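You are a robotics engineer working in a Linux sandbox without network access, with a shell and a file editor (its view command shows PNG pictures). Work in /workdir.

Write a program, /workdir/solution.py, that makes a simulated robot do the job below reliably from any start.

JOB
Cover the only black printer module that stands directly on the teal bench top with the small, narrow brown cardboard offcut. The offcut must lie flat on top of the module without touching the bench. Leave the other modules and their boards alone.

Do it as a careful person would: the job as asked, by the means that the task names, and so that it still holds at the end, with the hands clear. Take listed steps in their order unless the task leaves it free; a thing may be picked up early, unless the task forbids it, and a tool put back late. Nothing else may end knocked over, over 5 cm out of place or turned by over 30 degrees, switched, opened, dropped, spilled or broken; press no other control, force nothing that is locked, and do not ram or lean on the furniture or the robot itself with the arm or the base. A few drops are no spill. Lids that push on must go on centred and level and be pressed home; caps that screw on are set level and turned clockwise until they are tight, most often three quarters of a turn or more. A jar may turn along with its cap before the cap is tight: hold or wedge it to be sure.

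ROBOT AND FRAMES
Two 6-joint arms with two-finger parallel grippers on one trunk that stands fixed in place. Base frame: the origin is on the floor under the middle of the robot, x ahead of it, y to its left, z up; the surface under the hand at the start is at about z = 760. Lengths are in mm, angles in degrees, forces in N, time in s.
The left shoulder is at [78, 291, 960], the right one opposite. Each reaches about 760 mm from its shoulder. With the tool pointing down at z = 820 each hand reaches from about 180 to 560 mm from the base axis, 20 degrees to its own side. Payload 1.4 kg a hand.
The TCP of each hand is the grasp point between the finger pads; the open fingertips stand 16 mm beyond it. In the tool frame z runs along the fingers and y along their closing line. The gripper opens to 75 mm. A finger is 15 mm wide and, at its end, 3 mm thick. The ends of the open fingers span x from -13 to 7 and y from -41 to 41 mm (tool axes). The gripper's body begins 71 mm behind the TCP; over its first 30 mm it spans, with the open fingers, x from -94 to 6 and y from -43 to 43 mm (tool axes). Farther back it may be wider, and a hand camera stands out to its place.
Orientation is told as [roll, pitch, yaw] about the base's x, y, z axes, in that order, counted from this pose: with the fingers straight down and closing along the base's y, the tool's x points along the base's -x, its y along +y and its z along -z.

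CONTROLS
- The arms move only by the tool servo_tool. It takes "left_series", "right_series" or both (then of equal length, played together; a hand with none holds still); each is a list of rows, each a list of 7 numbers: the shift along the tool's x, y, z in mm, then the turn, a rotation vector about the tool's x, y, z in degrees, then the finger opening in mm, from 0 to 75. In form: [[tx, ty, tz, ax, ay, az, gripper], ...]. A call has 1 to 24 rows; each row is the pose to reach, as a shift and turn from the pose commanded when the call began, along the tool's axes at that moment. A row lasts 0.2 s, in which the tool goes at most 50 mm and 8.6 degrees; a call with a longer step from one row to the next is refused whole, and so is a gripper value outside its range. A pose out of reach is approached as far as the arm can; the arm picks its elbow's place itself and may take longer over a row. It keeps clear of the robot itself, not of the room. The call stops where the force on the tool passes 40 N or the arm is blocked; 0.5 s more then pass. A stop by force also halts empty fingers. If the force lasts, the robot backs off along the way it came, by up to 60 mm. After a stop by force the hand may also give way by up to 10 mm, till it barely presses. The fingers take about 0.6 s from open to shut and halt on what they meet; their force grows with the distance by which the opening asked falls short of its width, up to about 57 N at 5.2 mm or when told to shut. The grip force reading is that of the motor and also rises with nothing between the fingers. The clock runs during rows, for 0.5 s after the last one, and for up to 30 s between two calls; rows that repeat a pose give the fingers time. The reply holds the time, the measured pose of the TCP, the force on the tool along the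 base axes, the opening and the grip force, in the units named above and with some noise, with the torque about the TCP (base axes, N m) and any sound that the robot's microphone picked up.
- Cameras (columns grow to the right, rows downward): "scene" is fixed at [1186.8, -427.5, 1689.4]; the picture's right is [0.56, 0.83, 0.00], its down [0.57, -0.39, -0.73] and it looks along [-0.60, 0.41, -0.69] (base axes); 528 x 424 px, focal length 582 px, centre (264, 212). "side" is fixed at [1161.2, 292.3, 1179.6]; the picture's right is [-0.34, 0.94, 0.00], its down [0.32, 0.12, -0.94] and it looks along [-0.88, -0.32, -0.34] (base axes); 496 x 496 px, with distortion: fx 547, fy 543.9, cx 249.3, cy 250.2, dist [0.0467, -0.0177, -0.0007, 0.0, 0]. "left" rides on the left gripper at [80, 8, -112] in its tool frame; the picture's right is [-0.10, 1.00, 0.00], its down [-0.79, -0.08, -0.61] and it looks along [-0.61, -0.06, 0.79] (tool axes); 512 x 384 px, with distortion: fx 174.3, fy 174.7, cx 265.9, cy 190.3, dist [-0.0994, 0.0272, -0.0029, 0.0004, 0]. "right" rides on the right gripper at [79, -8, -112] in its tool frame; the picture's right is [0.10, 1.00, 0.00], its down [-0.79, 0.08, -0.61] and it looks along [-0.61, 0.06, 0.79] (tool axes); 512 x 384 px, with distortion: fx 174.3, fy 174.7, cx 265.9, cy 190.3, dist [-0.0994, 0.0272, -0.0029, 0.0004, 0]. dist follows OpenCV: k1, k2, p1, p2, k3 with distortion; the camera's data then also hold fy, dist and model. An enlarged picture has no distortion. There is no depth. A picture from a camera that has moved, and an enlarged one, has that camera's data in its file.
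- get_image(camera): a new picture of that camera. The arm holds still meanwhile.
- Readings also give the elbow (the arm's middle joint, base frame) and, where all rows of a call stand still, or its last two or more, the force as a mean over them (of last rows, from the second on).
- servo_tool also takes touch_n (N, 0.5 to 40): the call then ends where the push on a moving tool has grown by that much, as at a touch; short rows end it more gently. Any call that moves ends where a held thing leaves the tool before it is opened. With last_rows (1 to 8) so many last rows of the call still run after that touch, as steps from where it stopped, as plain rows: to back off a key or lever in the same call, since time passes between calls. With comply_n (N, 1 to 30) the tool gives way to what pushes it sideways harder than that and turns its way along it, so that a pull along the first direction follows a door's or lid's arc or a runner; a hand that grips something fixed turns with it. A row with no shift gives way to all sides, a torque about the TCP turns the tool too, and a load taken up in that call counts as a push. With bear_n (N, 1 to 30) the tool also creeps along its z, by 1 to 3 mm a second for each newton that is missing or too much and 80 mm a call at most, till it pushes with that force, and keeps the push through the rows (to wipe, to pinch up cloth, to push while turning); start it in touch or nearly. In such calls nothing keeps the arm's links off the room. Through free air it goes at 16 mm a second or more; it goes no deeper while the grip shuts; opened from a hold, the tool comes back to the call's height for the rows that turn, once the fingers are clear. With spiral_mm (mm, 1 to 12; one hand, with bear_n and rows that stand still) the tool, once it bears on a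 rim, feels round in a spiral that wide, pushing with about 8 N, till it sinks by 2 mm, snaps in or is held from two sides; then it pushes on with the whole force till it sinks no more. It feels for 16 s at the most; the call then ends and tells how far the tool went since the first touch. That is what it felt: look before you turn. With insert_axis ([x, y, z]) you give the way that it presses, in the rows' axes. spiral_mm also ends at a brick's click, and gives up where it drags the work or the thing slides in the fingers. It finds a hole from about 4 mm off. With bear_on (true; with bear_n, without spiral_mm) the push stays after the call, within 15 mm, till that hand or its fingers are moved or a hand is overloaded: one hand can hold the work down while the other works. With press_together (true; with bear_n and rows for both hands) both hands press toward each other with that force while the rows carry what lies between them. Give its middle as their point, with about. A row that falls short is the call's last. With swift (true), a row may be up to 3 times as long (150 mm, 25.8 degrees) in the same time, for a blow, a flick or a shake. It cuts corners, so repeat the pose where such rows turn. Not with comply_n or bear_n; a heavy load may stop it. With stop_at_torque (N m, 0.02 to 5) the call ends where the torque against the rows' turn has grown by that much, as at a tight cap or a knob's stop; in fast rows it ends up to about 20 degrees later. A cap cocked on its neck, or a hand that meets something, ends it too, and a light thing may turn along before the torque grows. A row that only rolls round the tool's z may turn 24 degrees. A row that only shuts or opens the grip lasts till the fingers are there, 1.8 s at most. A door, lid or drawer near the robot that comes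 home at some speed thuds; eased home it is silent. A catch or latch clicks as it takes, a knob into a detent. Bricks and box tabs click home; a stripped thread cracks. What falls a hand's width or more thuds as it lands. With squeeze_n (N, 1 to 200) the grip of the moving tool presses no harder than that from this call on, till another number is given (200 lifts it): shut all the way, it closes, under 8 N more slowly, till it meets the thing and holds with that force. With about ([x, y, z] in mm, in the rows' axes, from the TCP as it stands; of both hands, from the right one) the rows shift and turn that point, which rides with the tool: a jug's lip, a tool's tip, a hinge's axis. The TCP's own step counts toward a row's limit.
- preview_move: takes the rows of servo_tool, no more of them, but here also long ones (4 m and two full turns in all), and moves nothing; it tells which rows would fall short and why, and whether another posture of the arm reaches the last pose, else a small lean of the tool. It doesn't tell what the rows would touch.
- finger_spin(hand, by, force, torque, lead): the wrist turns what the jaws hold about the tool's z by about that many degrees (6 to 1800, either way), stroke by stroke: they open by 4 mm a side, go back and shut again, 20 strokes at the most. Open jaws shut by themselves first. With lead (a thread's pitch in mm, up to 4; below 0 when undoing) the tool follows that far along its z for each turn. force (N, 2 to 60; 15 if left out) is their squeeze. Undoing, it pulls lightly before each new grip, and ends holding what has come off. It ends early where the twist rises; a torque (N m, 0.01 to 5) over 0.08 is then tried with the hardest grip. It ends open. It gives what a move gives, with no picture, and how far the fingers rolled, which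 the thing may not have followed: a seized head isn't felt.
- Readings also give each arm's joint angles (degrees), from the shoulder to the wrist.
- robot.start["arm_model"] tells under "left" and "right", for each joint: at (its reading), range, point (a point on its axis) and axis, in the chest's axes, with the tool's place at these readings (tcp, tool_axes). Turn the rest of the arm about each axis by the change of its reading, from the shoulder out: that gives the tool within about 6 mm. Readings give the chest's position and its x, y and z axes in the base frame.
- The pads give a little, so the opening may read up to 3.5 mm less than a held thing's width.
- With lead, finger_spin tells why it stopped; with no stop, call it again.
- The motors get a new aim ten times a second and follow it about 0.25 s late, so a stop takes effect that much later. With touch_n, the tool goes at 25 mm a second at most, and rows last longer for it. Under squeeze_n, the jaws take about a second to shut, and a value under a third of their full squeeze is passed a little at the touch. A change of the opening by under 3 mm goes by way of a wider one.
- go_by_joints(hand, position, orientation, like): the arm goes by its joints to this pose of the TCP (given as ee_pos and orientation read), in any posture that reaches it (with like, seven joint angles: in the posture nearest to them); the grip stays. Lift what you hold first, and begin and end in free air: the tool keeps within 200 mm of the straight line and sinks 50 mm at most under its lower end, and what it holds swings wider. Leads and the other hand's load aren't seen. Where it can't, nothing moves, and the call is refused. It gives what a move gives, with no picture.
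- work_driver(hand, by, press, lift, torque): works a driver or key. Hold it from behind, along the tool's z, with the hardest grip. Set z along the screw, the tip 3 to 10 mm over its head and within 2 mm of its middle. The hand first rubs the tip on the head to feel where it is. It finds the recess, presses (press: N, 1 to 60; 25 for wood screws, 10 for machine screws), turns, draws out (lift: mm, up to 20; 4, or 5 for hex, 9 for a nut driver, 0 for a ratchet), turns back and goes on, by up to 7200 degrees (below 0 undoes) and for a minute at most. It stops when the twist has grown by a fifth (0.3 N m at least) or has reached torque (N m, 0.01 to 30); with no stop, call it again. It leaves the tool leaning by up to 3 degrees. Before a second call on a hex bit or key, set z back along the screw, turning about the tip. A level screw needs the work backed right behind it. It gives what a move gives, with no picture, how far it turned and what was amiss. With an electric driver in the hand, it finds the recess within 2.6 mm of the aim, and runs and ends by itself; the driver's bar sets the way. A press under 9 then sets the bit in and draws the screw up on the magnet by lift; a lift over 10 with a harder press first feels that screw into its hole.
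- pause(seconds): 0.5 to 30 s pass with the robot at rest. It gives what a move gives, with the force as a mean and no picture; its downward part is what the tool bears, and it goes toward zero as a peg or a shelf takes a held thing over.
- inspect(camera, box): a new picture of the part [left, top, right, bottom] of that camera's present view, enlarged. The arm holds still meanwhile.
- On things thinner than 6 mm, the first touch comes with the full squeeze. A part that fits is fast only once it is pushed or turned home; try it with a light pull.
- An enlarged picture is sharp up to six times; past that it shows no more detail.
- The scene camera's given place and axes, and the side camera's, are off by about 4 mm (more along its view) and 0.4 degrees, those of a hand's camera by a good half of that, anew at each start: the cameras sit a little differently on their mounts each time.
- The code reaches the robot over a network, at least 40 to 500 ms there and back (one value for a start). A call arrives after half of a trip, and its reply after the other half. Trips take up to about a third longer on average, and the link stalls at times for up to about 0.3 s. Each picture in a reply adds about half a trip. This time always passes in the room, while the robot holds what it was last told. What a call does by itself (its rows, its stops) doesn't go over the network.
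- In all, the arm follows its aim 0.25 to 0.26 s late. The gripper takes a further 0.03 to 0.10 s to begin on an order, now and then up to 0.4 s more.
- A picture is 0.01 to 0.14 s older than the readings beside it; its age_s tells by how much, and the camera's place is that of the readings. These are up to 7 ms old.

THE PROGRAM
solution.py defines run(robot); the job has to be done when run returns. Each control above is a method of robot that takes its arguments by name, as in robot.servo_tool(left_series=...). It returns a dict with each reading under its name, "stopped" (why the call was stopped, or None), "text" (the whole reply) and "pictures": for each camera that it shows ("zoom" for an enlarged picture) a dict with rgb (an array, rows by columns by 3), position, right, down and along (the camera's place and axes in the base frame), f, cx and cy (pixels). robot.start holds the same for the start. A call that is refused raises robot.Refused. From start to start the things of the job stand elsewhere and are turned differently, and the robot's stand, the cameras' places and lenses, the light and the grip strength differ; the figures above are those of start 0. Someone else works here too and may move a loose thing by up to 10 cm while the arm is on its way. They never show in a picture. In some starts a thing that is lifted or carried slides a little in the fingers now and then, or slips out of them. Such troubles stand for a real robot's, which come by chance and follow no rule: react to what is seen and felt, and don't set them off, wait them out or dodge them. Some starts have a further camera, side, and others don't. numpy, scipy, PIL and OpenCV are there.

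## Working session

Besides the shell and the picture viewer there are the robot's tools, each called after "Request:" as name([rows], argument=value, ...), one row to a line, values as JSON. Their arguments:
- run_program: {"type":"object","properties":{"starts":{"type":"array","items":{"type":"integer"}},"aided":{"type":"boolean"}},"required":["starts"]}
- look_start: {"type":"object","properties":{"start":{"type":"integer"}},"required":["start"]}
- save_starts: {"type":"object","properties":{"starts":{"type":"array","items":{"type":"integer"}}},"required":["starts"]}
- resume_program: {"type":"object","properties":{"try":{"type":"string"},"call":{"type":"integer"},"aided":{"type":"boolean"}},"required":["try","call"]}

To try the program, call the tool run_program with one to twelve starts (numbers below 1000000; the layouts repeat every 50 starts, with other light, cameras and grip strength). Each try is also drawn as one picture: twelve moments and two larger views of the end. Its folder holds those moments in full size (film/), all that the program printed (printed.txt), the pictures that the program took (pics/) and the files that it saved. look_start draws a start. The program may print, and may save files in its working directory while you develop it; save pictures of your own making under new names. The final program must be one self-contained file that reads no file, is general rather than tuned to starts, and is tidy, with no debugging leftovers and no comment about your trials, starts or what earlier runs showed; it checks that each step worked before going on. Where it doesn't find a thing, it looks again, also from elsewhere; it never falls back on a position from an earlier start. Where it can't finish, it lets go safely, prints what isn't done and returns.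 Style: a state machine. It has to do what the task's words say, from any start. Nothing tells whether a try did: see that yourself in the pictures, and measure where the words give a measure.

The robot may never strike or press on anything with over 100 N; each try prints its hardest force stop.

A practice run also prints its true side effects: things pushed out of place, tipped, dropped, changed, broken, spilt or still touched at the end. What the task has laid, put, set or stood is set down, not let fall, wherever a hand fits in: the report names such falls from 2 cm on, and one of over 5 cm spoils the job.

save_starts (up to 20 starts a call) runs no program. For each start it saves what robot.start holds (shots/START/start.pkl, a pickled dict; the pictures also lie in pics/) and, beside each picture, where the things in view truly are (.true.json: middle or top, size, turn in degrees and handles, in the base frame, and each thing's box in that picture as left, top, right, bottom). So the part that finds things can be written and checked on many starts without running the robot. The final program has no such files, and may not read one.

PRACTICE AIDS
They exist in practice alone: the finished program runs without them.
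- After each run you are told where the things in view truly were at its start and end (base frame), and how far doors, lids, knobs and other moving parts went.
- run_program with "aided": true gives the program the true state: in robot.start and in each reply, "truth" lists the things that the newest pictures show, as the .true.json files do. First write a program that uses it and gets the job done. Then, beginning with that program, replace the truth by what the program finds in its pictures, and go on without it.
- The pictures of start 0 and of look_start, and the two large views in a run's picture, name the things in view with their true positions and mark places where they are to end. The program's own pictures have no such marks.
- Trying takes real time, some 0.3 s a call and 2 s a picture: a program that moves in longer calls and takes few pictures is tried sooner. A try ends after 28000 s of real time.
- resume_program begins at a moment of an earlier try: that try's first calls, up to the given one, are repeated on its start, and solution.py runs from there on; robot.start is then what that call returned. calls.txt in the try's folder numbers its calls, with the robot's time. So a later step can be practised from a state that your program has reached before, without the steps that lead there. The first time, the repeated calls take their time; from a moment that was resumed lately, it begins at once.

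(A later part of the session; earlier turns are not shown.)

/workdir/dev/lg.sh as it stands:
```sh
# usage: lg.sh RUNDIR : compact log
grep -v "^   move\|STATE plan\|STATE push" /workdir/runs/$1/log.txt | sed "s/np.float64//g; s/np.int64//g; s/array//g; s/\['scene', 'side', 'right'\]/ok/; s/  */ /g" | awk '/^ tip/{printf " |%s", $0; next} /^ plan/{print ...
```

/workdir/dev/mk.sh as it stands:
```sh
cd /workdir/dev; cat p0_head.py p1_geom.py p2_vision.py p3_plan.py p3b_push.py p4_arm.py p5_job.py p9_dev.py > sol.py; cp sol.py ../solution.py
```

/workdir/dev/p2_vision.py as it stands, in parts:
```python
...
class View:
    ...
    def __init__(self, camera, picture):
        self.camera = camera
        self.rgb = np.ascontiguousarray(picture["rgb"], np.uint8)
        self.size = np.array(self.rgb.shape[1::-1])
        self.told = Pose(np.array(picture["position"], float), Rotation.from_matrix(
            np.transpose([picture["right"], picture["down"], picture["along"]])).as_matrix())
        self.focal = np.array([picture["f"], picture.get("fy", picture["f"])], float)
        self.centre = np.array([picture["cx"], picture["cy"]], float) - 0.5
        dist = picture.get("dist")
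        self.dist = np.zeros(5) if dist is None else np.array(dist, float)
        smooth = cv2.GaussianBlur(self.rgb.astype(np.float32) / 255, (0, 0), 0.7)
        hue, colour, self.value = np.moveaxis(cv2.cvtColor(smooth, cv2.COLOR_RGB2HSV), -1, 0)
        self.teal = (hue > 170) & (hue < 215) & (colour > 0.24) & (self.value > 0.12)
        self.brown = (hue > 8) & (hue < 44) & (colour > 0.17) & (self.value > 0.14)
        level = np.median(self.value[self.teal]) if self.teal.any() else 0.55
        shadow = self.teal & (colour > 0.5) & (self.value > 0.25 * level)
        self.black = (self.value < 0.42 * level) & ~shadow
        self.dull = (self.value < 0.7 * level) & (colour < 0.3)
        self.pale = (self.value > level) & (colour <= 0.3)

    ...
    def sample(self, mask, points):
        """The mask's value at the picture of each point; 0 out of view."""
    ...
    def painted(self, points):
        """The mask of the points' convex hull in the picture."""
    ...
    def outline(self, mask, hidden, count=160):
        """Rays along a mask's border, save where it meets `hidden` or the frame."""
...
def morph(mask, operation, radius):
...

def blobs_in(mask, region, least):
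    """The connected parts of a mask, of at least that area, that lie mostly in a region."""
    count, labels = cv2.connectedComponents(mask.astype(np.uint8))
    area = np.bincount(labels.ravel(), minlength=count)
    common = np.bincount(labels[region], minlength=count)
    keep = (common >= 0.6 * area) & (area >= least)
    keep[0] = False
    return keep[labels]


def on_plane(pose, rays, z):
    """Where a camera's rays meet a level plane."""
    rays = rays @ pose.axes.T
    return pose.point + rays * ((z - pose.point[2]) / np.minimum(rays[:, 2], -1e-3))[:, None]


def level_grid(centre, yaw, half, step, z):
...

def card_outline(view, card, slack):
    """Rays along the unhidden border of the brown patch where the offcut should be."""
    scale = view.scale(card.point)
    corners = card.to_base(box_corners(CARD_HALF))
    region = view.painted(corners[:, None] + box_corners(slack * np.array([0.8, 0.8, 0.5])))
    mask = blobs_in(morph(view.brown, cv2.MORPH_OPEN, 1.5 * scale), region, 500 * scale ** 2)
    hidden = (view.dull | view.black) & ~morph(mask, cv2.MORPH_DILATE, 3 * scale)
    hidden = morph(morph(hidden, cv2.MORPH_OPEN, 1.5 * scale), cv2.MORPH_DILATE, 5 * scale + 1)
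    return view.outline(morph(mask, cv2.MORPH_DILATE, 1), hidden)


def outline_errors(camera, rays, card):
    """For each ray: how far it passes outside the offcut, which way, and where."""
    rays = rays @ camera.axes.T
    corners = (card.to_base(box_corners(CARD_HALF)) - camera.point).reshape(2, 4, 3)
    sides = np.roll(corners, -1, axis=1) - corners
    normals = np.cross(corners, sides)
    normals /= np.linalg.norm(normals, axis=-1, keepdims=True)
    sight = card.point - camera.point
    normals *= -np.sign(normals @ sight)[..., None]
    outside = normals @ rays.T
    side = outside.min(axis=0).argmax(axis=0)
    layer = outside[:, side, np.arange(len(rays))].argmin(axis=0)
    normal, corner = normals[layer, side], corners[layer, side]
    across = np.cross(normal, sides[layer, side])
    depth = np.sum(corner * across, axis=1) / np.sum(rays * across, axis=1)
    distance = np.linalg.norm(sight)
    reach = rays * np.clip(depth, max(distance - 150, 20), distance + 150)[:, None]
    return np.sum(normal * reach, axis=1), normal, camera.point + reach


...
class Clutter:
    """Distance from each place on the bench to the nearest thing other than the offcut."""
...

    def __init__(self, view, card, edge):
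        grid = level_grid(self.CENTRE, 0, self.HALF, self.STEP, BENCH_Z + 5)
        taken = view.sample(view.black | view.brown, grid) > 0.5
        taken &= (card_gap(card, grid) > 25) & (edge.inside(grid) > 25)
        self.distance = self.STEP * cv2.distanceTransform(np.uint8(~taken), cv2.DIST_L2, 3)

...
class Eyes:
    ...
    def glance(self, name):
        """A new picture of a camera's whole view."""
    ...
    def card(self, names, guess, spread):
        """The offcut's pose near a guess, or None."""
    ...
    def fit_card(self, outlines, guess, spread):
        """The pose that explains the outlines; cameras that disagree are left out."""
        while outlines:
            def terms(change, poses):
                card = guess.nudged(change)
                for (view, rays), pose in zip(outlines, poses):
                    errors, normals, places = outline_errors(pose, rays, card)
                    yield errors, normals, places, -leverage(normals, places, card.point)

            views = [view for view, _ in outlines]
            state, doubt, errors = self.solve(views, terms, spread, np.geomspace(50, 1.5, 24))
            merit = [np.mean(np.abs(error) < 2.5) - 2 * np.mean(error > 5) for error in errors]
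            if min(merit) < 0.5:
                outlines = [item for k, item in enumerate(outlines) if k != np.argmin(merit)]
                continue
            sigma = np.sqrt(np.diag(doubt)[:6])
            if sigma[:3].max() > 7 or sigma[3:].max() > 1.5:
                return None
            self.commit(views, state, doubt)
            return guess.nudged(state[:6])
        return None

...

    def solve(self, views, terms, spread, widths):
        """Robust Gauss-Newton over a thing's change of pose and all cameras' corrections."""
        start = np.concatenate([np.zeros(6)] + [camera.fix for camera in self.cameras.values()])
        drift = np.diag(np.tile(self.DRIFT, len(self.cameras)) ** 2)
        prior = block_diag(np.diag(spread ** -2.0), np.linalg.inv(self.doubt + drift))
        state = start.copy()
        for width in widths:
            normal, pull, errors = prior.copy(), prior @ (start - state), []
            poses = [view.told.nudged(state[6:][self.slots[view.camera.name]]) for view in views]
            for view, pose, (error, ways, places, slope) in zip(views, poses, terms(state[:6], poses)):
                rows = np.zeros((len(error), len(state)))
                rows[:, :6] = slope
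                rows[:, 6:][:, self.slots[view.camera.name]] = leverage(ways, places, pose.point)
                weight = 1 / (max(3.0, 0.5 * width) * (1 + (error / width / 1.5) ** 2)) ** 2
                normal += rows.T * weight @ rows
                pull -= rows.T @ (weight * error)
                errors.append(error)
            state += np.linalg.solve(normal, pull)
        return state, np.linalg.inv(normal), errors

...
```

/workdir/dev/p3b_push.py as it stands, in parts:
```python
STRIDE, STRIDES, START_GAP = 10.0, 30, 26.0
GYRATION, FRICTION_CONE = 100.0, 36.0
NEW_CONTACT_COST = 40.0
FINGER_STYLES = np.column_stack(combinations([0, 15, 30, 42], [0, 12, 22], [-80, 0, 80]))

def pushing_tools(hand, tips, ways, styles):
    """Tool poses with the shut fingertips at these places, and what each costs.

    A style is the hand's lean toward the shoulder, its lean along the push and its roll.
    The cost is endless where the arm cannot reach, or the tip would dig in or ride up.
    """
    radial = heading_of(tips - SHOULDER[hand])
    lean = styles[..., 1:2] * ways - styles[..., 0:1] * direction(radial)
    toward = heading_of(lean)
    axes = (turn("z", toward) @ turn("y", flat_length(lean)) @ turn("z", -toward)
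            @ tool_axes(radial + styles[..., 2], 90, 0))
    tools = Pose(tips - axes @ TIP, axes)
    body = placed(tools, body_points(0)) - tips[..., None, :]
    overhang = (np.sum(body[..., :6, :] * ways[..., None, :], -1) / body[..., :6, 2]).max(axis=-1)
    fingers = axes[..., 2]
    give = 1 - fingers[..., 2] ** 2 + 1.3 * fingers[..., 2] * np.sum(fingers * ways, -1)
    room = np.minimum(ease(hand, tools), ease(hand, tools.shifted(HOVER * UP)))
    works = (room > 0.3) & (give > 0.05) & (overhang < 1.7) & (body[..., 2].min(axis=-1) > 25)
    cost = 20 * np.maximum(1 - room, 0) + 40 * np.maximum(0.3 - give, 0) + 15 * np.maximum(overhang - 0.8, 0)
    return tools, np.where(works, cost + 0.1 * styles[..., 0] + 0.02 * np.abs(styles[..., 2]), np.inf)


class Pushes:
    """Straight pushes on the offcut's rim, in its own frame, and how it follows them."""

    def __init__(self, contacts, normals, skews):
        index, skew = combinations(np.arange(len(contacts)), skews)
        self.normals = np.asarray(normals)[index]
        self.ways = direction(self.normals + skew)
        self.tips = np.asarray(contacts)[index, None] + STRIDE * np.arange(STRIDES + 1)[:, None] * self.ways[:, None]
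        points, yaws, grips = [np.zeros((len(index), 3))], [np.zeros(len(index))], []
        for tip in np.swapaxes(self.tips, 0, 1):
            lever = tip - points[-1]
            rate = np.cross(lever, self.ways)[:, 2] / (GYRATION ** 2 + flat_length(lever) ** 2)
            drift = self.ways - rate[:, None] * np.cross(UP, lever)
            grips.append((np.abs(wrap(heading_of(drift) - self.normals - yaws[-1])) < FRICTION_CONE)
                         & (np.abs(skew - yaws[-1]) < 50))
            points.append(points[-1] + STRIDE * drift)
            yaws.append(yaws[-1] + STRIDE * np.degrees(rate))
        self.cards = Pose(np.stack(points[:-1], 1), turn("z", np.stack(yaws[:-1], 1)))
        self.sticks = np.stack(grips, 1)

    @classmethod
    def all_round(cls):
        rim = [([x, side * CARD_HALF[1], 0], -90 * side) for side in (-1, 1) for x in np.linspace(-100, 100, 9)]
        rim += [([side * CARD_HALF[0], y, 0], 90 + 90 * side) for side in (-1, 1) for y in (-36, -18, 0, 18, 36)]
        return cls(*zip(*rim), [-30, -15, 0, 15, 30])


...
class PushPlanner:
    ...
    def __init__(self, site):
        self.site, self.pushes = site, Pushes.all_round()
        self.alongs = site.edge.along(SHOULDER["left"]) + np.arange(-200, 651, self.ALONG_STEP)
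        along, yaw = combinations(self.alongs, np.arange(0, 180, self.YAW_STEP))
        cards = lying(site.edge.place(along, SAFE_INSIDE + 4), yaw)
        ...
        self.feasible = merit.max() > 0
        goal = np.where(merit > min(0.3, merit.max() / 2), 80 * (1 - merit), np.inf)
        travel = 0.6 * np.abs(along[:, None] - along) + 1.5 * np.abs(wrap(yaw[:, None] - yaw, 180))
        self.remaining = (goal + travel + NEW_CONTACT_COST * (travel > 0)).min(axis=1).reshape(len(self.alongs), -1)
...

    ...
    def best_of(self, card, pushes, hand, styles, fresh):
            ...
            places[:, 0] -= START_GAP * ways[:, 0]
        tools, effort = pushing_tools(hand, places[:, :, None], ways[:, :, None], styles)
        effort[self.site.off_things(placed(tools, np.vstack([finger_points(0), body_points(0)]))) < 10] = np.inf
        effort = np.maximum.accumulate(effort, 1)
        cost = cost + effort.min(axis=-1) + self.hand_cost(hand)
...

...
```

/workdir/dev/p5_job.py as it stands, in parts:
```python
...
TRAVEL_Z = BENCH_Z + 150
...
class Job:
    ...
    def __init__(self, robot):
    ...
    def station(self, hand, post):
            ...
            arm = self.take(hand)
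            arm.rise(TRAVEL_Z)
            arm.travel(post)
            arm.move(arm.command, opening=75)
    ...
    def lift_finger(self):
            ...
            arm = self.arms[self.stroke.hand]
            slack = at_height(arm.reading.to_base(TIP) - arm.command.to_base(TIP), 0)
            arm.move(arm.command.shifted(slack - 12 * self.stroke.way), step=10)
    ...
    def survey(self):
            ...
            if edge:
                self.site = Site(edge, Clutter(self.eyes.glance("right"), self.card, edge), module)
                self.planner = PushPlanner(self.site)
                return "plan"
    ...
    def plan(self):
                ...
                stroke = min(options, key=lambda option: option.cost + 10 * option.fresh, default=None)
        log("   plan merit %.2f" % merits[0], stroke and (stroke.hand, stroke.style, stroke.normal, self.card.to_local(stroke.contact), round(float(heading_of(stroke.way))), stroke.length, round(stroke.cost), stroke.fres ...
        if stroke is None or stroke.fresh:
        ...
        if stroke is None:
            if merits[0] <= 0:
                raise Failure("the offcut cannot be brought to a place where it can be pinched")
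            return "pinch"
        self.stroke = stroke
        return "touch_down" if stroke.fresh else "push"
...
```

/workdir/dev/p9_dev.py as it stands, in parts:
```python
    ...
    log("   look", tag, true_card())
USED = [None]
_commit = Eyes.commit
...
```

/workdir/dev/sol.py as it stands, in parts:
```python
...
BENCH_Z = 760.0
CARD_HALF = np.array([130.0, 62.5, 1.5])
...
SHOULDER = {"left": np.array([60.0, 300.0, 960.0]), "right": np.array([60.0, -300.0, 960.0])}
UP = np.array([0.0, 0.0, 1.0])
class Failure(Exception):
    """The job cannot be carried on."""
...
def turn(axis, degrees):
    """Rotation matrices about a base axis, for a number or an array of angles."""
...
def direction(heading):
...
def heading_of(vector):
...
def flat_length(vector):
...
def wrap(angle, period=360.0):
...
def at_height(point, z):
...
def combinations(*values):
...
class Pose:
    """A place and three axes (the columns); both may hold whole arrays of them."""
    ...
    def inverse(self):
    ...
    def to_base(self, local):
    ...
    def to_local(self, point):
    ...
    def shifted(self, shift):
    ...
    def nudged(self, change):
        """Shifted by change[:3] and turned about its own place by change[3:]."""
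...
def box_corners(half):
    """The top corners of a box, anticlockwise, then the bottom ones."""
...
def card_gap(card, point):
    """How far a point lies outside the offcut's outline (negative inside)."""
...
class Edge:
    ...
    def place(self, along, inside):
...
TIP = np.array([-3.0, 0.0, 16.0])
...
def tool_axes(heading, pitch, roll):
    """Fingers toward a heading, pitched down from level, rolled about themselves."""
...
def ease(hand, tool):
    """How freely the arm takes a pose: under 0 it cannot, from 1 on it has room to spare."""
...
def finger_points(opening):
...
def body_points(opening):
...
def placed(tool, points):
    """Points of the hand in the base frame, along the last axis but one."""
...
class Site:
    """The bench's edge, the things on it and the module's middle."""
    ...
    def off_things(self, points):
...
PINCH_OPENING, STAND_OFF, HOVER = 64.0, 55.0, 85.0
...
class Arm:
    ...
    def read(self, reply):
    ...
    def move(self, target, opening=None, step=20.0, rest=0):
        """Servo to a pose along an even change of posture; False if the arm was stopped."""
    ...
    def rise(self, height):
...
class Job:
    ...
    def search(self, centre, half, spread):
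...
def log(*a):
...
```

View /workdir/dev/m.png

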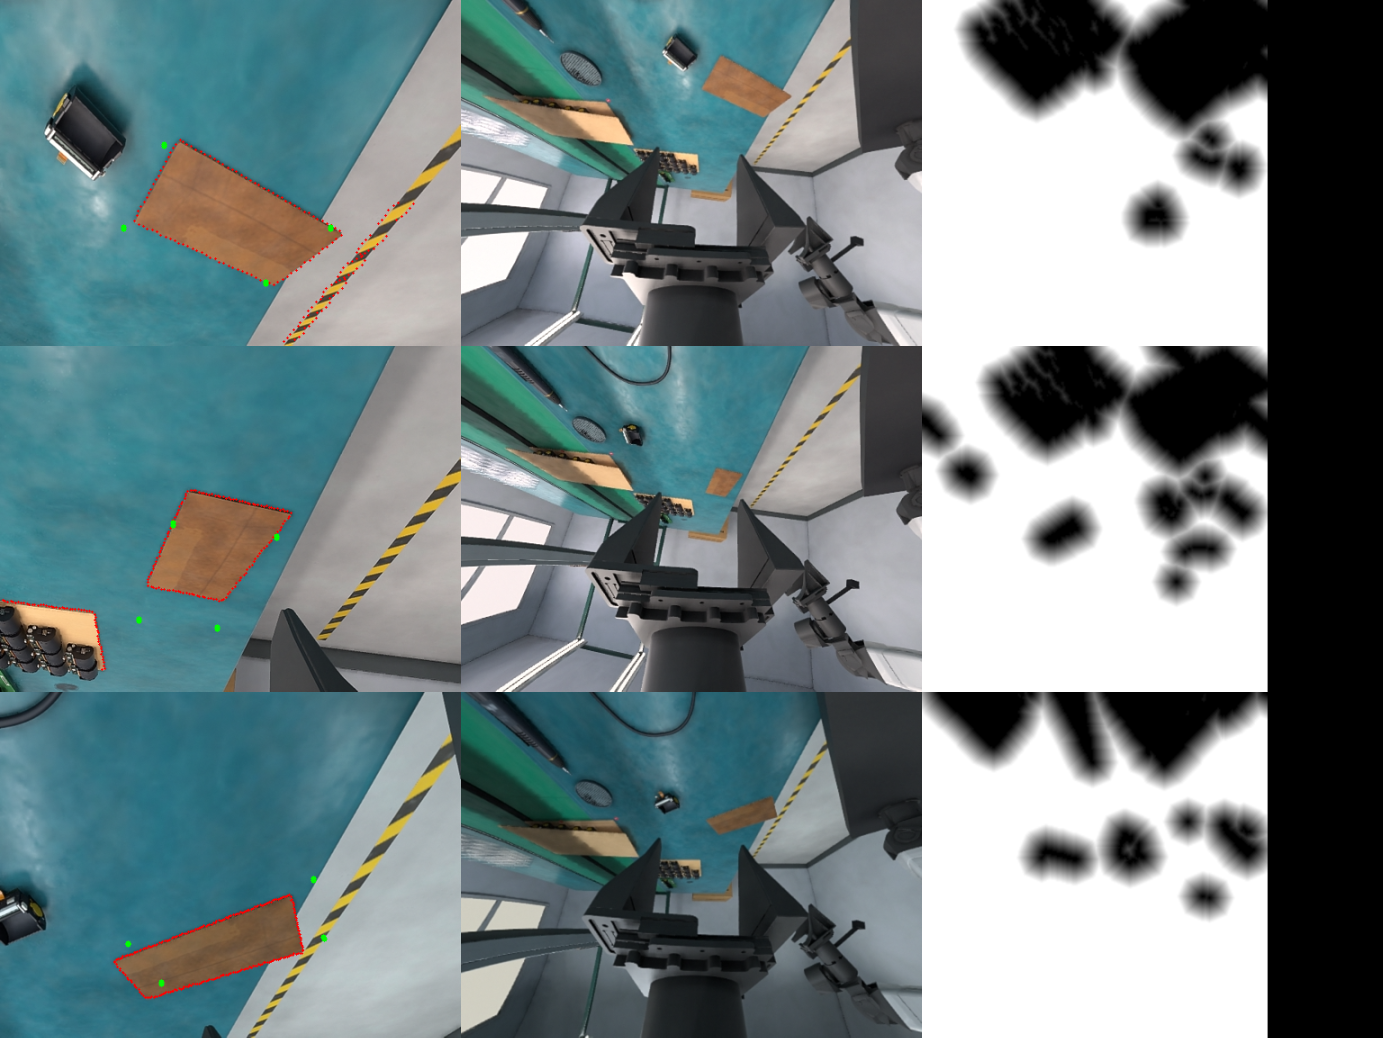

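```bash
cd /workdir/dev; python3 - <<'E'
s=open('p2_vision.py').read()
a=s.index('def blobs_in'); b=s.index('def on_plane')
s=s[:a]+s[b:]
a=s.index('def card_outline'); b=s.index('def outline_errors')
s=s[:a]+'''def card_outline(view, card, slack):
    """Rays along the unhidden border of the brown patch where the offcut should be."""
    scale = view.scale(card.point)
    corners = card.to_base(box_corners(CARD_HALF))
    expected = view.painted(corners)
    region = view.painted(corners[:, None] + box_corners(slack * np.array([0.8, 0.8, 0.5])))
    count, labels = cv2.connectedComponents(np.uint8(morph(view.brown, cv2.MORPH_OPEN, 2.5 * scale) & region))
    nearness = np.exp(-cv2.distanceTransform(np.uint8(~expected), cv2.DIST_L2, 3) / (0.3 * slack * scale))
    weight, area = np.bincount(labels.ravel(), nearness.ravel(), count), np.bincount(labels.ravel(), None, count)
    weight[0] = 0
    mask = (((weight == weight.max()) | (weight > 0.9 * area)) & (weight > 100 * scale ** 2))[labels]
    hidden = (view.dull | view.black) & ~morph(mask, cv2.MORPH_DILATE, 3 * scale)
    hidden = morph(morph(hidden, cv2.MORPH_OPEN, 1.5 * scale) | ~region, cv2.MORPH_DILATE, 5 * scale + 1)
    return view.outline(morph(mask, cv2.MORPH_DILATE, 1), hidden)


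def card_agreement(view, camera, rays, card):
    """How well a picture bears out a pose of the offcut; under 1 it does not."""
    errors, _, places = outline_errors(camera, rays, card)
    fitting = np.abs(errors) < 2.5
    bearings = heading_of(card.to_local(places[fitting]) / CARD_HALF)
    seen = view.pose @ camera.inverse() @ card
    local = level_grid(np.zeros(3), 0, 150, 5, CARD_HALF[2])
    gap, grid = card_gap(Pose(np.zeros(3), np.eye(3)), local), seen.to_base(local)
    bench = view.sample(view.teal, grid)[gap < -6].mean()
    spill = view.sample(view.brown, grid)[(gap > 8) & (gap < 18)].mean()
    return min(fitting.mean() / 0.4, len(np.unique(bearings // 10)) / 10, 2 - bench / 0.06, 2 - spill / 0.25)


'''+s[b:]
s=s.replace('''            merit = [np.mean(np.abs(error) < 2.5) - 2 * np.mean(error > 5) for error in errors]
            if min(merit) < 0.5:''','''            merit = [card_agreement(view, self.pose_in(view, state), rays, guess.nudged(state[:6]))
                     for view, rays in outlines]
            if min(merit) < 1:''')
s=s.replace("state, doubt, errors = self.solve(views, terms, spread, np.geomspace(50, 1.5, 24))","state, doubt, _ = self.solve(views, terms, spread, np.geomspace(50, 1.5, 24))")
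s=s.replace("poses = [view.told.nudged(state[6:][self.slots[view.camera.name]]) for view in views]","poses = [self.pose_in(view, state) for view in views]")
s=s.replace('''    def solve(self, views''','''    def pose_in(self, view, state):
        return view.told.nudged(state[6:][self.slots[view.camera.name]])

    def solve(self, views''')
s=s.replace("self.brown = (hue > 8) & (hue < 44) & (colour > 0.17) & (self.value > 0.14)","self.brown = (hue > 8) & (hue < np.where(colour > 0.62, 38, 44)) & (colour > 0.17) & (self.value > 0.14)")
s=s.replace('''    def __init__(self, view, card, edge):
        grid = level_grid(self.CENTRE, 0, self.HALF, self.STEP, BENCH_Z + 5)
        taken = view.sample(view.black | view.brown, grid) > 0.5
''','''    def __init__(self, views, card, edge):
        grid = level_grid(self.CENTRE, 0, self.HALF, self.STEP, BENCH_Z + 5)
        taken = np.any([view.sample(view.black | view.brown | view.dull, grid) > 0.5 for view in views], axis=0)
        taken &= np.all([view.sample(view.teal & ~view.black, grid) < 0.9 for view in views], axis=0)
''')
open('p2_vision.py','w').write(s)

s=open('p3b_push.py').read()
s=s.replace("GYRATION, FRICTION_CONE = 100.0, 36.0","GYRATION, FRICTION_CONE = 120.0, 36.0")
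s=s.replace("combinations([0, 15, 30, 42], [0, 12, 22], [-80, 0, 80])","combinations([0, 15, 30, 42], [0, 10, 20, 30], [-40, 0, 40])")
a=s.index('    A style is'); b=s.index('class Pushes')
s=s[:a]+'''    A style is the hand's lean toward the shoulder, its lean along the push, and how far
    the fingers' straight side is turned from facing the offcut. The cost is endless where
    the arm cannot reach, or where the tip would dig in or ride up on the offcut.
    """
    radial = heading_of(tips - SHOULDER[hand])
    lean = styles[..., 1:2] * ways - styles[..., 0:1] * direction(radial)
    roll = np.clip(wrap(heading_of(ways) + 180 - radial) + styles[..., 2], -95, 95)
    toward = heading_of(lean)
    axes = turn("z", toward) @ turn("y", flat_length(lean)) @ turn("z", -toward) @ tool_axes(radial + roll, 90, 0)
    tools = Pose(tips - axes @ TIP, axes)
    flanks = placed(tools, finger_points(0)[[2, 3, 6, 7]]) - tips[..., None, :]
    overhang = (np.sum(flanks * ways[..., None, :], -1) / flanks[..., 2]).max(axis=-1)
    trail = -np.sum(axes[..., 2] * ways, -1)
    askew = np.abs(wrap(heading_of(ways) + 180 - radial - roll))
    room = np.minimum(ease(hand, tools), ease(hand, tools.shifted(HOVER * UP)))
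    height = placed(tools, body_points(0))[..., 2].min(axis=-1) - BENCH_Z
    works = (room > 0.3) & (trail > 0.03) & (overhang < 1.5) & (askew < 75) & (height > 22)
    cost = (20 * np.maximum(1 - room, 0) + 80 * np.maximum(0.25 - trail, 0) + 20 * np.maximum(overhang - 0.7, 0)
            + 0.1 * styles[..., 0] + 0.1 * askew)
    return tools, np.where(works, cost, np.inf)


'''+s[b:]
a=s.index('        tools, effort = pushing_tools(hand, places'); b=s.index('        effort = np.maximum.accumulate(effort, 1)')
s=s[:a]+'''        effort = np.full(cost.shape + (len(styles),), np.inf)
        for index in np.nonzero(np.isfinite(cost[:, 1]))[0]:
            count = 1 + np.isfinite(cost[index]).sum()
            tools, price = pushing_tools(hand, places[index, :count, None], ways[index], styles)
            clear = self.site.off_things(placed(tools, np.vstack([finger_points(0), body_points(0)]))) > 10
            effort[index, :count] = np.where(clear, price, np.inf)
'''+s[b:]
open('p3b_push.py','w').write(s)

s=open('p5_job.py').read()
s=s.replace('''                self.site = Site(edge, Clutter(self.eyes.glance("right"), self.card, edge), module)
''','''                views = [self.eyes.wide[name] for name in self.watchers if self.eyes.cameras[name].aligned and name in self.eyes.wide]
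                self.site = Site(edge, Clutter(views, self.card, edge), module)
                dev_clutter(self)  # DEV
''')
a=s.index("            slack = at_height("); b=s.index("            arm.rise(TRAVEL_Z)\n            self.touching = False")
s=s[:a]+'''            arm.move(arm.command.shifted(arm.reading.to_base(TIP) - arm.command.to_base(TIP)), step=10)
            arm.move(arm.command.shifted(45 * UP - 20 * self.stroke.way), step=10)
'''+s[b:]
s=s.replace('''            if merits[0] <= 0:
                raise Failure("the offcut cannot be brought to a place where it can be pinched")
            return "pinch"
''','''            return "pinch" if merits[0] > 0 else "survey"
''')
s=s.replace("self.card.to_local(stroke.contact), round","self.card.to_local(stroke.contact)[:2].round(), round")
open('p5_job.py','w').write(s)
s=open('p9_dev.py').read()
s=s.replace("USED = [None]",'''def dev_clutter(job):
    im = np.uint8(np.clip(job.site.clutter.distance * 3, 0, 255)); C = job.site.clutter
    cv2.polylines(im, [np.int32((job.card.to_base(box_corners(CARD_HALF))[:4] - C.CENTRE + C.HALF)[:, :2] / C.STEP)], True, 128)
    cv2.polylines(im, [np.int32((job.site.edge.place(np.array([-600, 1200.]), 0) - C.CENTRE + C.HALF)[:, :2] / C.STEP)], True, 128)
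    cv2.imwrite("clutter.png", im[::-1, ::-1].T)
USED = [None]''')
open('p9_dev.py','w').write(s)
E
sh mk.sh; export OMP_NUM_THREADS=1; time python3 t5.py "[0,2,4,12,8,18]" 135; cat > mk2.sh <<'E'
E
sed -i 's/cut -c1-${2:-220}/sed "s\/ 761.5\\] 0.0\/]\/; s\/.left., \/\/" | cut -c1-${2:-220}/' lg.sh
```

```text
0 (427,88,30) (427,88,30)|l [ 0 20  0] L40 c158:.... (592,61,11) m0.52 t 2.5 0.9
2 (289,104,-25) (289,104,-25)|l [15 20  0] L290 c151:....... (619,49,-8) m0.70 t 2.5 1.0
4 (311,53,76) (311,53,76)|l [15 20  0] L280 c208:........ (682,91,50)|l [30 10  0] L70 c75:. (715,61,44) m0.82 t 3.5 0.6
12 (640,113,80) (640,113,80)|l [ 15  20 -40] L40 c153:.. (699,112,66)|l [30 10  0] L140 c87:.. (757,65,49) m0.76 t 4.3 0.6
8 (344,54,-87) (344,54,-87)|l [30 30  0] L270 c250:....... (629,49,-58)|l [ 15  20 -40] L10 c172:.. (631,61,-54)|l [ 42  30 -40] L30 c144:.. (661,50,-48) m0.61 t 2.6 0.5
18 (506,214,72) (506,214,72)|l [15 20  0] L40 c172:.. (576,217,62)|l [ 30  10 -40] L300 c126:..... (744,65,34) m0.91 t 2.5 1.0
real	0m49.226s
user	0m38.338s
sys	0m10.563s
```

```bash
cd /workdir/dev; sed -i 's/goal = np.where(merit > min(0.3, merit.max() \/ 2), 80 \* (1 - merit), np.inf)/goal = np.where(merit > min(0.3, merit.max() \/ 2), 80 * (1 - np.minimum(merit, 0.7)), np.inf)\n        goal += 0.1 * np.maximum(flat_length(cards.point - SHOULDER["left"]) - 580, 0)/' p3b_push.py; sh mk.sh
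```

```text
(no output)
```

Request:
run_program(starts=[12,3,5,6,7,8,9,10], aided=true)

```text
start 12: the program ran to its end; ended at 182 s after 141 calls; force stops 0; side effects: none; picture: runs/015_start12/film.png
truly, at the start (base frame, mm): cardboard offcut middle [692.0, 214.0, 761.0], turned 35.0 degrees; printer module middle [725.0, -255.0, 776.0], turned -146.0 degrees; screwdriver cord middle [438.0, -491.0, 766.0]
truly, at the end (base frame, mm): cardboard offcut middle [717.0, -246.0, 793.0], turned -17.0 degrees; printer module middle [725.0, -255.0, 776.0], turned -146.0 degrees
truly, parts that move: screwdriver bit turns from 0 (shut) to 360 (open) degrees: 0 at the start, 0 to 0 on the way, 0 at the end; start lever turns from 0 (shut) to 5 (open) degrees: -0 at the start, -0 to -0 on the way, -0 at the end; direction switch slides from 0 (shut) to 8 (open) mm: -0 at the start, -0 to -0 on the way, -0 at the end
The offcut lies flat on the module.
STT....T...PCLV

start 3: the program ran to its end; ended at 130 s after 160 calls; force stops 0; side effects: none; picture: runs/015_start3/film.png
truly, at the start (base frame, mm): cardboard offcut middle [520.0, 134.0, 761.0], turned 119.0 degrees; printer module middle [601.0, -75.0, 776.0], turned 42.0 degrees; small module board middle [594.0, -67.0, 761.0], turned 42.0 degrees; screwdriver cord middle [367.0, -491.0, 766.0]
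truly, at the end (base frame, mm): cardboard offcut middle [607.0, -81.0, 793.0], turned 114.0 degrees; printer module middle [601.0, -75.0, 776.0], turned 42.0 degrees; screwdriver cord middle [367.0, -491.0, 766.0]
The offcut lies flat on the module.
STT...T....PCLV

start 5: the program ran to its end; ended at 93 s after 109 calls; force stops 0; side effects: none; picture: runs/015_start5/film.png
truly, at the start (base frame, mm): cardboard offcut middle [476.0, 105.0, 761.0], turned -177.0 degrees; printer module middle [637.0, -253.0, 776.0], turned -146.0 degrees; screwdriver cord middle [332.0, -527.0, 766.0]
truly, at the end (base frame, mm): cardboard offcut middle [629.0, -245.0, 793.0], turned 140.0 degrees; printer module middle [637.0, -253.0, 776.0], turned -146.0 degrees
The offcut lies flat on the module.
ST.....PCLV

start 6: the program ran to its end; ended at 138 s after 176 calls; force stops 0; side effects: none; picture: runs/015_start6/film.png
truly, at the start (base frame, mm): cardboard offcut middle [416.0, 40.0, 761.0], turned 11.0 degrees; printer module middle [480.0, -162.0, 776.0], turned 156.0 degrees; screwdriver cord middle [367.0, -491.0, 766.0]
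truly, at the end (base frame, mm): cardboard offcut middle [486.0, -149.0, 793.0], turned -82.0 degrees; printer module middle [480.0, -162.0, 776.0], turned 156.0 degrees; screwdriver cord middle [367.0, -491.0, 766.0]
The offcut lies flat on the module.
ST......T.....T..PCLV

start 7: the program ran to its end; ended at 117 s after 105 calls; force stops 0; side effects: none; picture: runs/015_start7/film.png
truly, at the start (base frame, mm): cardboard offcut middle [696.0, 142.0, 761.0], turned -172.0 degrees; printer module middle [749.0, -178.0, 776.0], turned -106.0 degrees; screwdriver cord middle [438.0, -491.0, 766.0]
truly, at the end (base frame, mm): cardboard offcut middle [737.0, -174.0, 793.0], turned 161.0 degrees; printer module middle [749.0, -178.0, 776.0], turned -106.0 degrees; screwdriver cord middle [438.0, -491.0, 766.0]
The offcut lies flat on the module.
ST...PCLV

start 8: the program ran to its end; ended at 203 s after 239 calls; force stops 0; side effects: none; picture: runs/015_start8/film.png
truly, at the start (base frame, mm): cardboard offcut middle [405.0, 82.0, 761.0], turned -132.0 degrees; printer module middle [450.0, -179.0, 776.0], turned 45.0 degrees; small module board middle [442.0, -172.0, 761.0], turned 45.0 degrees; screwdriver cord middle [367.0, -491.0, 766.0]
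truly, at the end (base frame, mm): cardboard offcut middle [458.0, -187.0, 793.0], turned 138.0 degrees; printer module middle [450.0, -179.0, 776.0], turned 45.0 degrees; screwdriver cord middle [367.0, -491.0, 766.0]
The offcut lies flat on the module.
ST..........T.ST.....T..PCLV

start 9: the program ran to its end; ended at 193 s after 217 calls; force stops 0; side effects: none; picture: runs/015_start9/film.png
truly, at the start (base frame, mm): cardboard offcut middle [486.0, 62.0, 761.0], turned -128.0 degrees; printer module middle [605.0, -83.0, 776.0], turned 50.0 degrees; small module board middle [597.0, -77.0, 761.0], turned 50.0 degrees; screwdriver cord middle [367.0, -491.0, 766.0]
truly, at the end (base frame, mm): cardboard offcut middle [612.0, -92.0, 793.0], turned -106.0 degrees; printer module middle [605.0, -83.0, 776.0], turned 50.0 degrees; screwdriver cord middle [367.0, -491.0, 766.0]
The offcut lies flat on the module.
ST.......T...T..TT....PCLV

start 10: the program ran to its end; ended at 145 s after 155 calls; force stops 0; side effects: none; picture: runs/015_start10/film.png
truly, at the start (base frame, mm): cardboard offcut middle [460.0, 120.0, 761.0], turned 160.0 degrees; printer module middle [606.0, -165.0, 776.0], turned -102.0 degrees; screwdriver cord middle [367.0, -421.0, 766.0]; small module board middle [616.0, -167.0, 761.0], turned -102.0 degrees
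truly, at the end (base frame, mm): cardboard offcut middle [592.0, -165.0, 793.0], turned 102.0 degrees; printer module middle [606.0, -165.0, 776.0], turned -102.0 degrees; screwdriver cord middle [367.0, -421.0, 766.0]; supply switch middle [183.0, -548.0, 819.0], turned to 11.0 degrees (shut -11.0, open 11.0)
truly, parts that move: supply switch turns from -11 (shut) to 11 (open) degrees: 11 at the start, 11 to 11 on the way, 11 at the end; start lever turns from 0 (shut) to 5 (open) degrees: -0 at the start, -0 to -0 on the way, -0 at the end; direction switch slides from 0 (shut) to 8 (open) mm: -0 at the start, -0 to -0 on the way, -0 at the end
The offcut lies flat on the module.
STT.....T...PCLV
```

```bash
cd /workdir/dev; mkdir -p bak; cp sol.py bak/v015.py
cat > sm.py <<'E'
import sys,glob,re,numpy as np,collections
np.set_printoptions(precision=1,suppress=True,linewidth=200)
num=lambda s:np.array(s.split(),float)
for d in sorted(glob.glob(f'/workdir/runs/{sys.argv[1]}_*'),key=lambda d:int(d.split('start')[1])):
    L=open(d+'/log.txt').read().split('\n'); used=collections.Counter(); errs=[]; ins=[]; st=''; notes=[]; grips=[]
    for l in L:
        if l.startswith('STATE'): st=l[6:]
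        if l.startswith('   card None'): notes.append('lost@'+st)
        elif l.startswith('   card'):
            used[''.join(x[:2] for x in eval(l[l.rindex('['):]))]+=1
            m=re.search(r'err \[(.*?)\]',l)
            if m: errs.append(num(m[1]))
            m=re.search(r'\((-?\d+), (-?\d+), (-?\d+)\)',l)
            if m: ins.append(int(m[2]))
        if l.startswith('   register False'): notes.append('noreg@'+st)
        if 'stopped' in l: notes.append(('left' if 'held thing' in l else 'STOP')+'@'+st)
        if 'short' in l or 'sound' in l: notes.append('SND@'+st)
        if l.startswith('   grip'): grips.append(num(l.split('[')[1].split(']')[0]))
        if l.startswith('   module'): notes.append('mod'+(re.search(r'err (\[.*?\]|None)',l)[1].replace('  ',' ') if 'err [' in l else ('NONE' if 'module None' in l else '')))
        if l.startswith('   verify'): notes.append(re.sub(r'array|np.float64|\d{4,}| ','',l[9:]))
        if l.startswith('   lay merit'): notes.append('lay'+l[12:])
    print(d.split('_')[1],dict(used),'maxerr',np.abs(errs).max(0) if errs else '','minin',min(ins) if ins else '','grip',grips and (grips[0],np.ptp(grips,axis=0),len(grips)),'\n     ',' '.join(notes))
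E
python3 sm.py 015 | sed 's/array//g'; sh lg.sh 015_start8 170 | sed -n '4,60p' | grep -v "register\|down"
```

```text
start3 {'scsileri': 2, 'scsi': 12, 'scsiri': 6, 'sc': 1, 'scri': 2} maxerr [5.4 3.4 1.8] minin 73 grip (([108.9, -36.1,  -0.7]), ([2.3, 3. , 3.2]), 6) 
      mod[-0.4 2.5] mod[-3.8 2.9] lay [0.9] (([0.2,-0.6,-1.1]),(0.))
start5 {'scsileri': 2, 'scsi': 7, 'scsiri': 7} maxerr [2.  4.3 0.9] minin 38 grip (([-110.7,   44.9,    0.6]), ([2.3, 2.6, 3.8]), 5) 
      mod[-0.3 -4.3] mod[ 0.8 -2. ] lay [1.] (([-0.2,-0.8,0.4]),(0.))
start6 {'scsileri': 2, 'scsiri': 17, 'scsi': 5, 'sc': 2, 'scri': 2} maxerr [8.8 7.2 1.1] minin 73 grip (([-110.3,   38.7,   -1.7]), ([1.3, 1.2, 1.1]), 5) 
      mod[2.9 4.1] mod[4.6 5.2] lay [0.9] (([0.1,-0.9,0.6]),(0.))
start7 {'scsileri': 2, 'scsiri': 12} maxerr [2.  1.8 0.9] minin 74 grip (([-109.7,   33. ,   -1.3]), ([3.6, 1.6, 5.9]), 5) 
      mod[ 0.3 -1.3] mod[ 0.7 -2.7] lay [1.] (([-0.,0.1,-0.8]),(0.))
start8 {'scsileri': 2, 'scsiri': 11, 'scri': 3, 'siri': 14, 'ri': 5, 'sileri': 1} maxerr [9.1 3.6 0.9] minin 41 grip (([-109.2,   35.6,    2.4]), ([4.4, 8.9, 3.6]), 6) 
      mod[-5.7 2.1] lost@push mod[-7.2 3.5] mod[-7.  2.8] lay [0.9] (([1.3,1.6,0.1]),(0.))
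start9 {'scsileri': 2, 'scsiri': 21, 'scri': 10, 'scsi': 2} maxerr [6.2 5.1 0.8] minin 44 grip (([110.3,  42.1,   3.5]), ([8.4, 3.4, 6. ]), 6) 
      mod[ 0.5 -4. ] mod[-3.5 -6.2] lay [0.9] (([0.4,-0.7,0.3]),(0.))
start10 {'scsileri': 2, 'scsi': 9, 'scsiri': 12} maxerr [ 5.5 52.1  1.3] minin 50 grip (([111.3,  39.5,   1.1]), ([ 7.6,  7.3, 10. ]), 5) 
      mod[-1.  1.5] mod[ 1.8 -1.1] lay [0.9] (([1.2,-1.3,0.8]),(0.))
start12 {'scsileri': 2, 'scsiri': 16, 'scsi': 3} maxerr [5.1 6.8 1.4] minin 69 grip (([-109. ,   33.3,   -0.3]), ([3.4, 3.4, 7.6]), 5) 
      mod[-2.1 -2.5] mod[-2.2 -3.7] lay [0.9] (([0.2,-0.2,0.6]),(0.))
 module [ 451.9 -189. 776. ] err [-5.7 2.1] edge (-44.9, 181, 45) {'right': ([-4.8, 0.6, -1.4, -0.7, 1.9, 1.2]), 'left': ([-5. , -0.8, -1.4, -0.2, -0.6, 0.1])} | plan mer
 card [401.2 81.8] (341, 45, -87) err [-3.8 -0.2 0.5] -0.3 0 ok
 card [401.4 82.1] (342, 45, -87) err [-3.6 0.1 0.5] -0.3 0 ok
 card [432.6 107.2] (381, 50, -88) err [-4.4 0.2 0.5] 0.1 0 ok | tip [-136.9 12.3 1.1] | plan merit -2.09 (([15, 20, 0]), (0), ([-130., 12.]), 24, (200.0), 226, False)
 card [460.4 123.9] (413, 58, -89) err [-4.6 -0.1 0.5] 0.2 0 ok | tip [-135.9 11.9 1. ] | plan merit -2.71 (([15, 20, 0]), (0), ([-130., 12.]), 18, (160.0), 220, False)
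 card [486.8 142.2] (445, 63, -89) err [-4.2 0.2 0.5] -0.0 0 ok | tip [-138.6 8.3 1.3] | plan merit -2.96 (([15, 20, 0]), (0), ([-130., 8.]), 42, (80.0), 214, False)
 card [509.9 162.6] (475, 65, -88) err [-4.1 -0.4 0.5] -0.3 0 ['scene', 'right'] | tip [-135.5 3.6 1.3] | plan merit -3.08 (([15, 20, 0]), (0), ([-130., 4.]), 60, (180.0)
 card [538. 192.4] (516, 64, -88) err [-5. -0.6 0.5] 0.3 0 ['scene', 'right'] | tip [-134.4 2.4 0.6] | plan merit -5.95 (([15, 20, 0]), (0), ([-130., 2.]), 60, (170.0), 1
 card [579.8 238.4] (578, 61, -89) err [-6.2 -0.6 0.5] 0.1 0 ['scene', 'right'] | tip [-134.1 5.2 -0.3] | plan merit -6.70 (([15, 20, 0]), (0), ([-130., 5.]), 60, (140.0)
 card [615.4 273.6] (628, 62, 88) err [-6.6 -0.4 0.5] 0.5 0 ok | tip [-134.9 8.5 -0.5] | plan merit -2.15 (([15, 20, 0]), (0), ([-130., 8.]), 78, (50.0), 132, False)
 card [630. 287.1] (648, 62, 85) err [-7. 0.1 0.5] 0.2 0 ['side', 'right'] | tip [-132.3 12.8 -0.4] | plan merit -1.96 (([15, 20, 0]), (0), ([-130., 13.]), 84, (30.0), 12
 card [649. 304.5] (674, 64, 81) err [-8. 0.5 0.5] 0.0 0 ['side', 'right'] | tip [-132.2 19.3 -0.5] | plan merit -1.67 (([15, 20, 0]), (0), ([-130., 19.]), 66, (10.0), 14
 card [665.3 317.2] (694, 66, 76) err [-8.7 1.2 0.5] 0.4 0 ['side', 'right'] | tip [-132.9 28.2 -0.9] | plan merit -1.40 (([30, 0, 0]), (90), ([-100., -62.]), 136, (30.0)
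 card [664.9 317.2] (694, 66, 77) err [-9.1 1.2 0.5] 0.5 0 ['right']
 card [664.9 317.] (694, 66, 76) err [-9.1 1. 0.5] 0.5 0 ['right']
 card None None None err None None 0 ['right'] | tip None
STATE survey
 card [660. 332.1] (701, 52, 70) err [-7. 1.1 0.5] 0.1 0 ['side', 'right']
 module [ 449.9 -189. 776. ] err [-7.2 3.5] edge (-44.7, 180, 56) {'right': ([-4.7, -3.1, -1.1, -0.5, 2.2, 1.4]), 'left': ([-11.5, -3.5, -0.2, -0. , -0.7, 0.6])} | plan m
 card [660.2 332.5] (701, 56, 70) err [-6.8 1.5 0.5] 0.2 0 ['side', 'right']
 card [660.5 332.8] (701, 56, 70) err [-6.5 1.8 0.5] 0.1 0 ['side', 'right']
 card [661.3 333.7] (702, 55, 70) err [-6.7 1.7 0.5] 0.2 0 ['side', 'right'] | tip [-136.1 -41.4 1. ] | plan merit -0.24 (([ 42, 30, -40]), (0), ([-130., -41.]), 67, (50.
 card [718.1 380.6] (776, 63, 70) err [-7.9 2.6 -0.5] 0.5 0 ['side', 'right'] | tip [-138.2 -18.9 1.4] | plan merit -0.60 (([ 42, 30, -40]), (0), ([-130., -19.]), 67, (10
 card [725.3 386.4] (785, 64, 69) err [-7.7 3.4 -0.5] 0.6 0 ['side', 'right'] | tip [-133.6 -15.8 2.1] | plan merit -0.58 (([ 42, 30, -40]), (0), ([-130., -16.]), 67, (10
 card [730. 391.7] (792, 64, 68) err [-8. 2.7 -0.5] 0.7 0 ['side', 'right'] | tip [-130.9 -13.3 3. ] | plan merit -0.47 (([ 42, 30, -40]), (0), ([-130., -13.]), 67, (10.0
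 card [731.5 394.6] (795, 63, 67) err [-7.5 3.6 -0.5] 0.3 0 ['side', 'right'] | tip [-125. -6.8 2.9] | plan merit -0.38 (([30, 10, 0]), (90), ([-100., -62.]), 97, (10.0),
 card [731.1 394.6] (795, 62, 67) err [-7.9 3.6 0.5] 0.3 0 ['side', 'right']
 card [730.7 394.5] (794, 62, 67) err [-8.3 3.5 0.5] 0.3 0 ['right']
 card [730.2 403.5] (800, 55, 65) err [-7.8 2.5 0.5] 0.9 0 ['right'] | tip [-96.5 -90. 0.5] | plan merit 0.30 (([30, 10, 0]), (90), ([-96., -62.]), 103, (10.0), 110, Fals
 card [729.7 417.4] (810, 45, 61) err [-8.3 3.4 0.5] 0.1 0 ['right'] | tip [-83.9 -73.6 0.7] | plan merit 0.86 None
STATE pinch
 card [729.7 422.2] (813, 42, 59) err [-7.3 3.2 0.5] 0.4 0 ['side', 'right']
 card [729.2 422.] (813, 42, 59) err [-7.8 3. 0.5] 0.4 0 ['side', 'right']
 card [726.2 419.2 822.9] 1.0 (809, 41, 60) err [-8.8 1.2 0.9] 1.0 1 ['side', 'right']
 grip [-109.2 35.6 2.4] tilt 1.0 [-2.2 -0.7 -3.5 -0. 0.6 0.7]
STATE carry
 module [ 450.4 -189.4 776. ] err [-7. 2.8] edge None {'right': ([-5. , -3.6, -0.6, -0.4, 2.3, 1.4]), 'left': ([-8.3, -0.9, 2. , -0.8, -0.5, 0.3])}
 lay merit [0.9]
 card [ 445.2 -188.6 853. ] 6.8 (179, 269, 3) err [-6.8 -0.6 -0. ] -0.0 7 ok
 grip [-113.6 42.2 6. ] tilt 6.8 [-1.7 -7.5 -5.6 1.1 -0.7 -0.3]
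STATE lay
 lay 35.0 [ 5.3 -0.9 -20.7 -0.7 -0.5 -0.2]
 card [ 448. -190.9 841.8] 5.9 (179, 273, 3) err [-7. -0.9 -0.2] -0.2 6 ok
 grip [-113.4 44. 5. ] tilt 5.9 [-1.8 -1.5 1. -0. -0.1 -0.3]
```

```bash
cd /workdir/dev; sed -i 's/1.5 \* np.abs(wrap(yaw\[:, None\] - yaw, 180))/3.0 * np.abs(wrap(yaw[:, None] - yaw, 180))/' p3b_push.py; sh mk.sh
```

```text
(no output)
```

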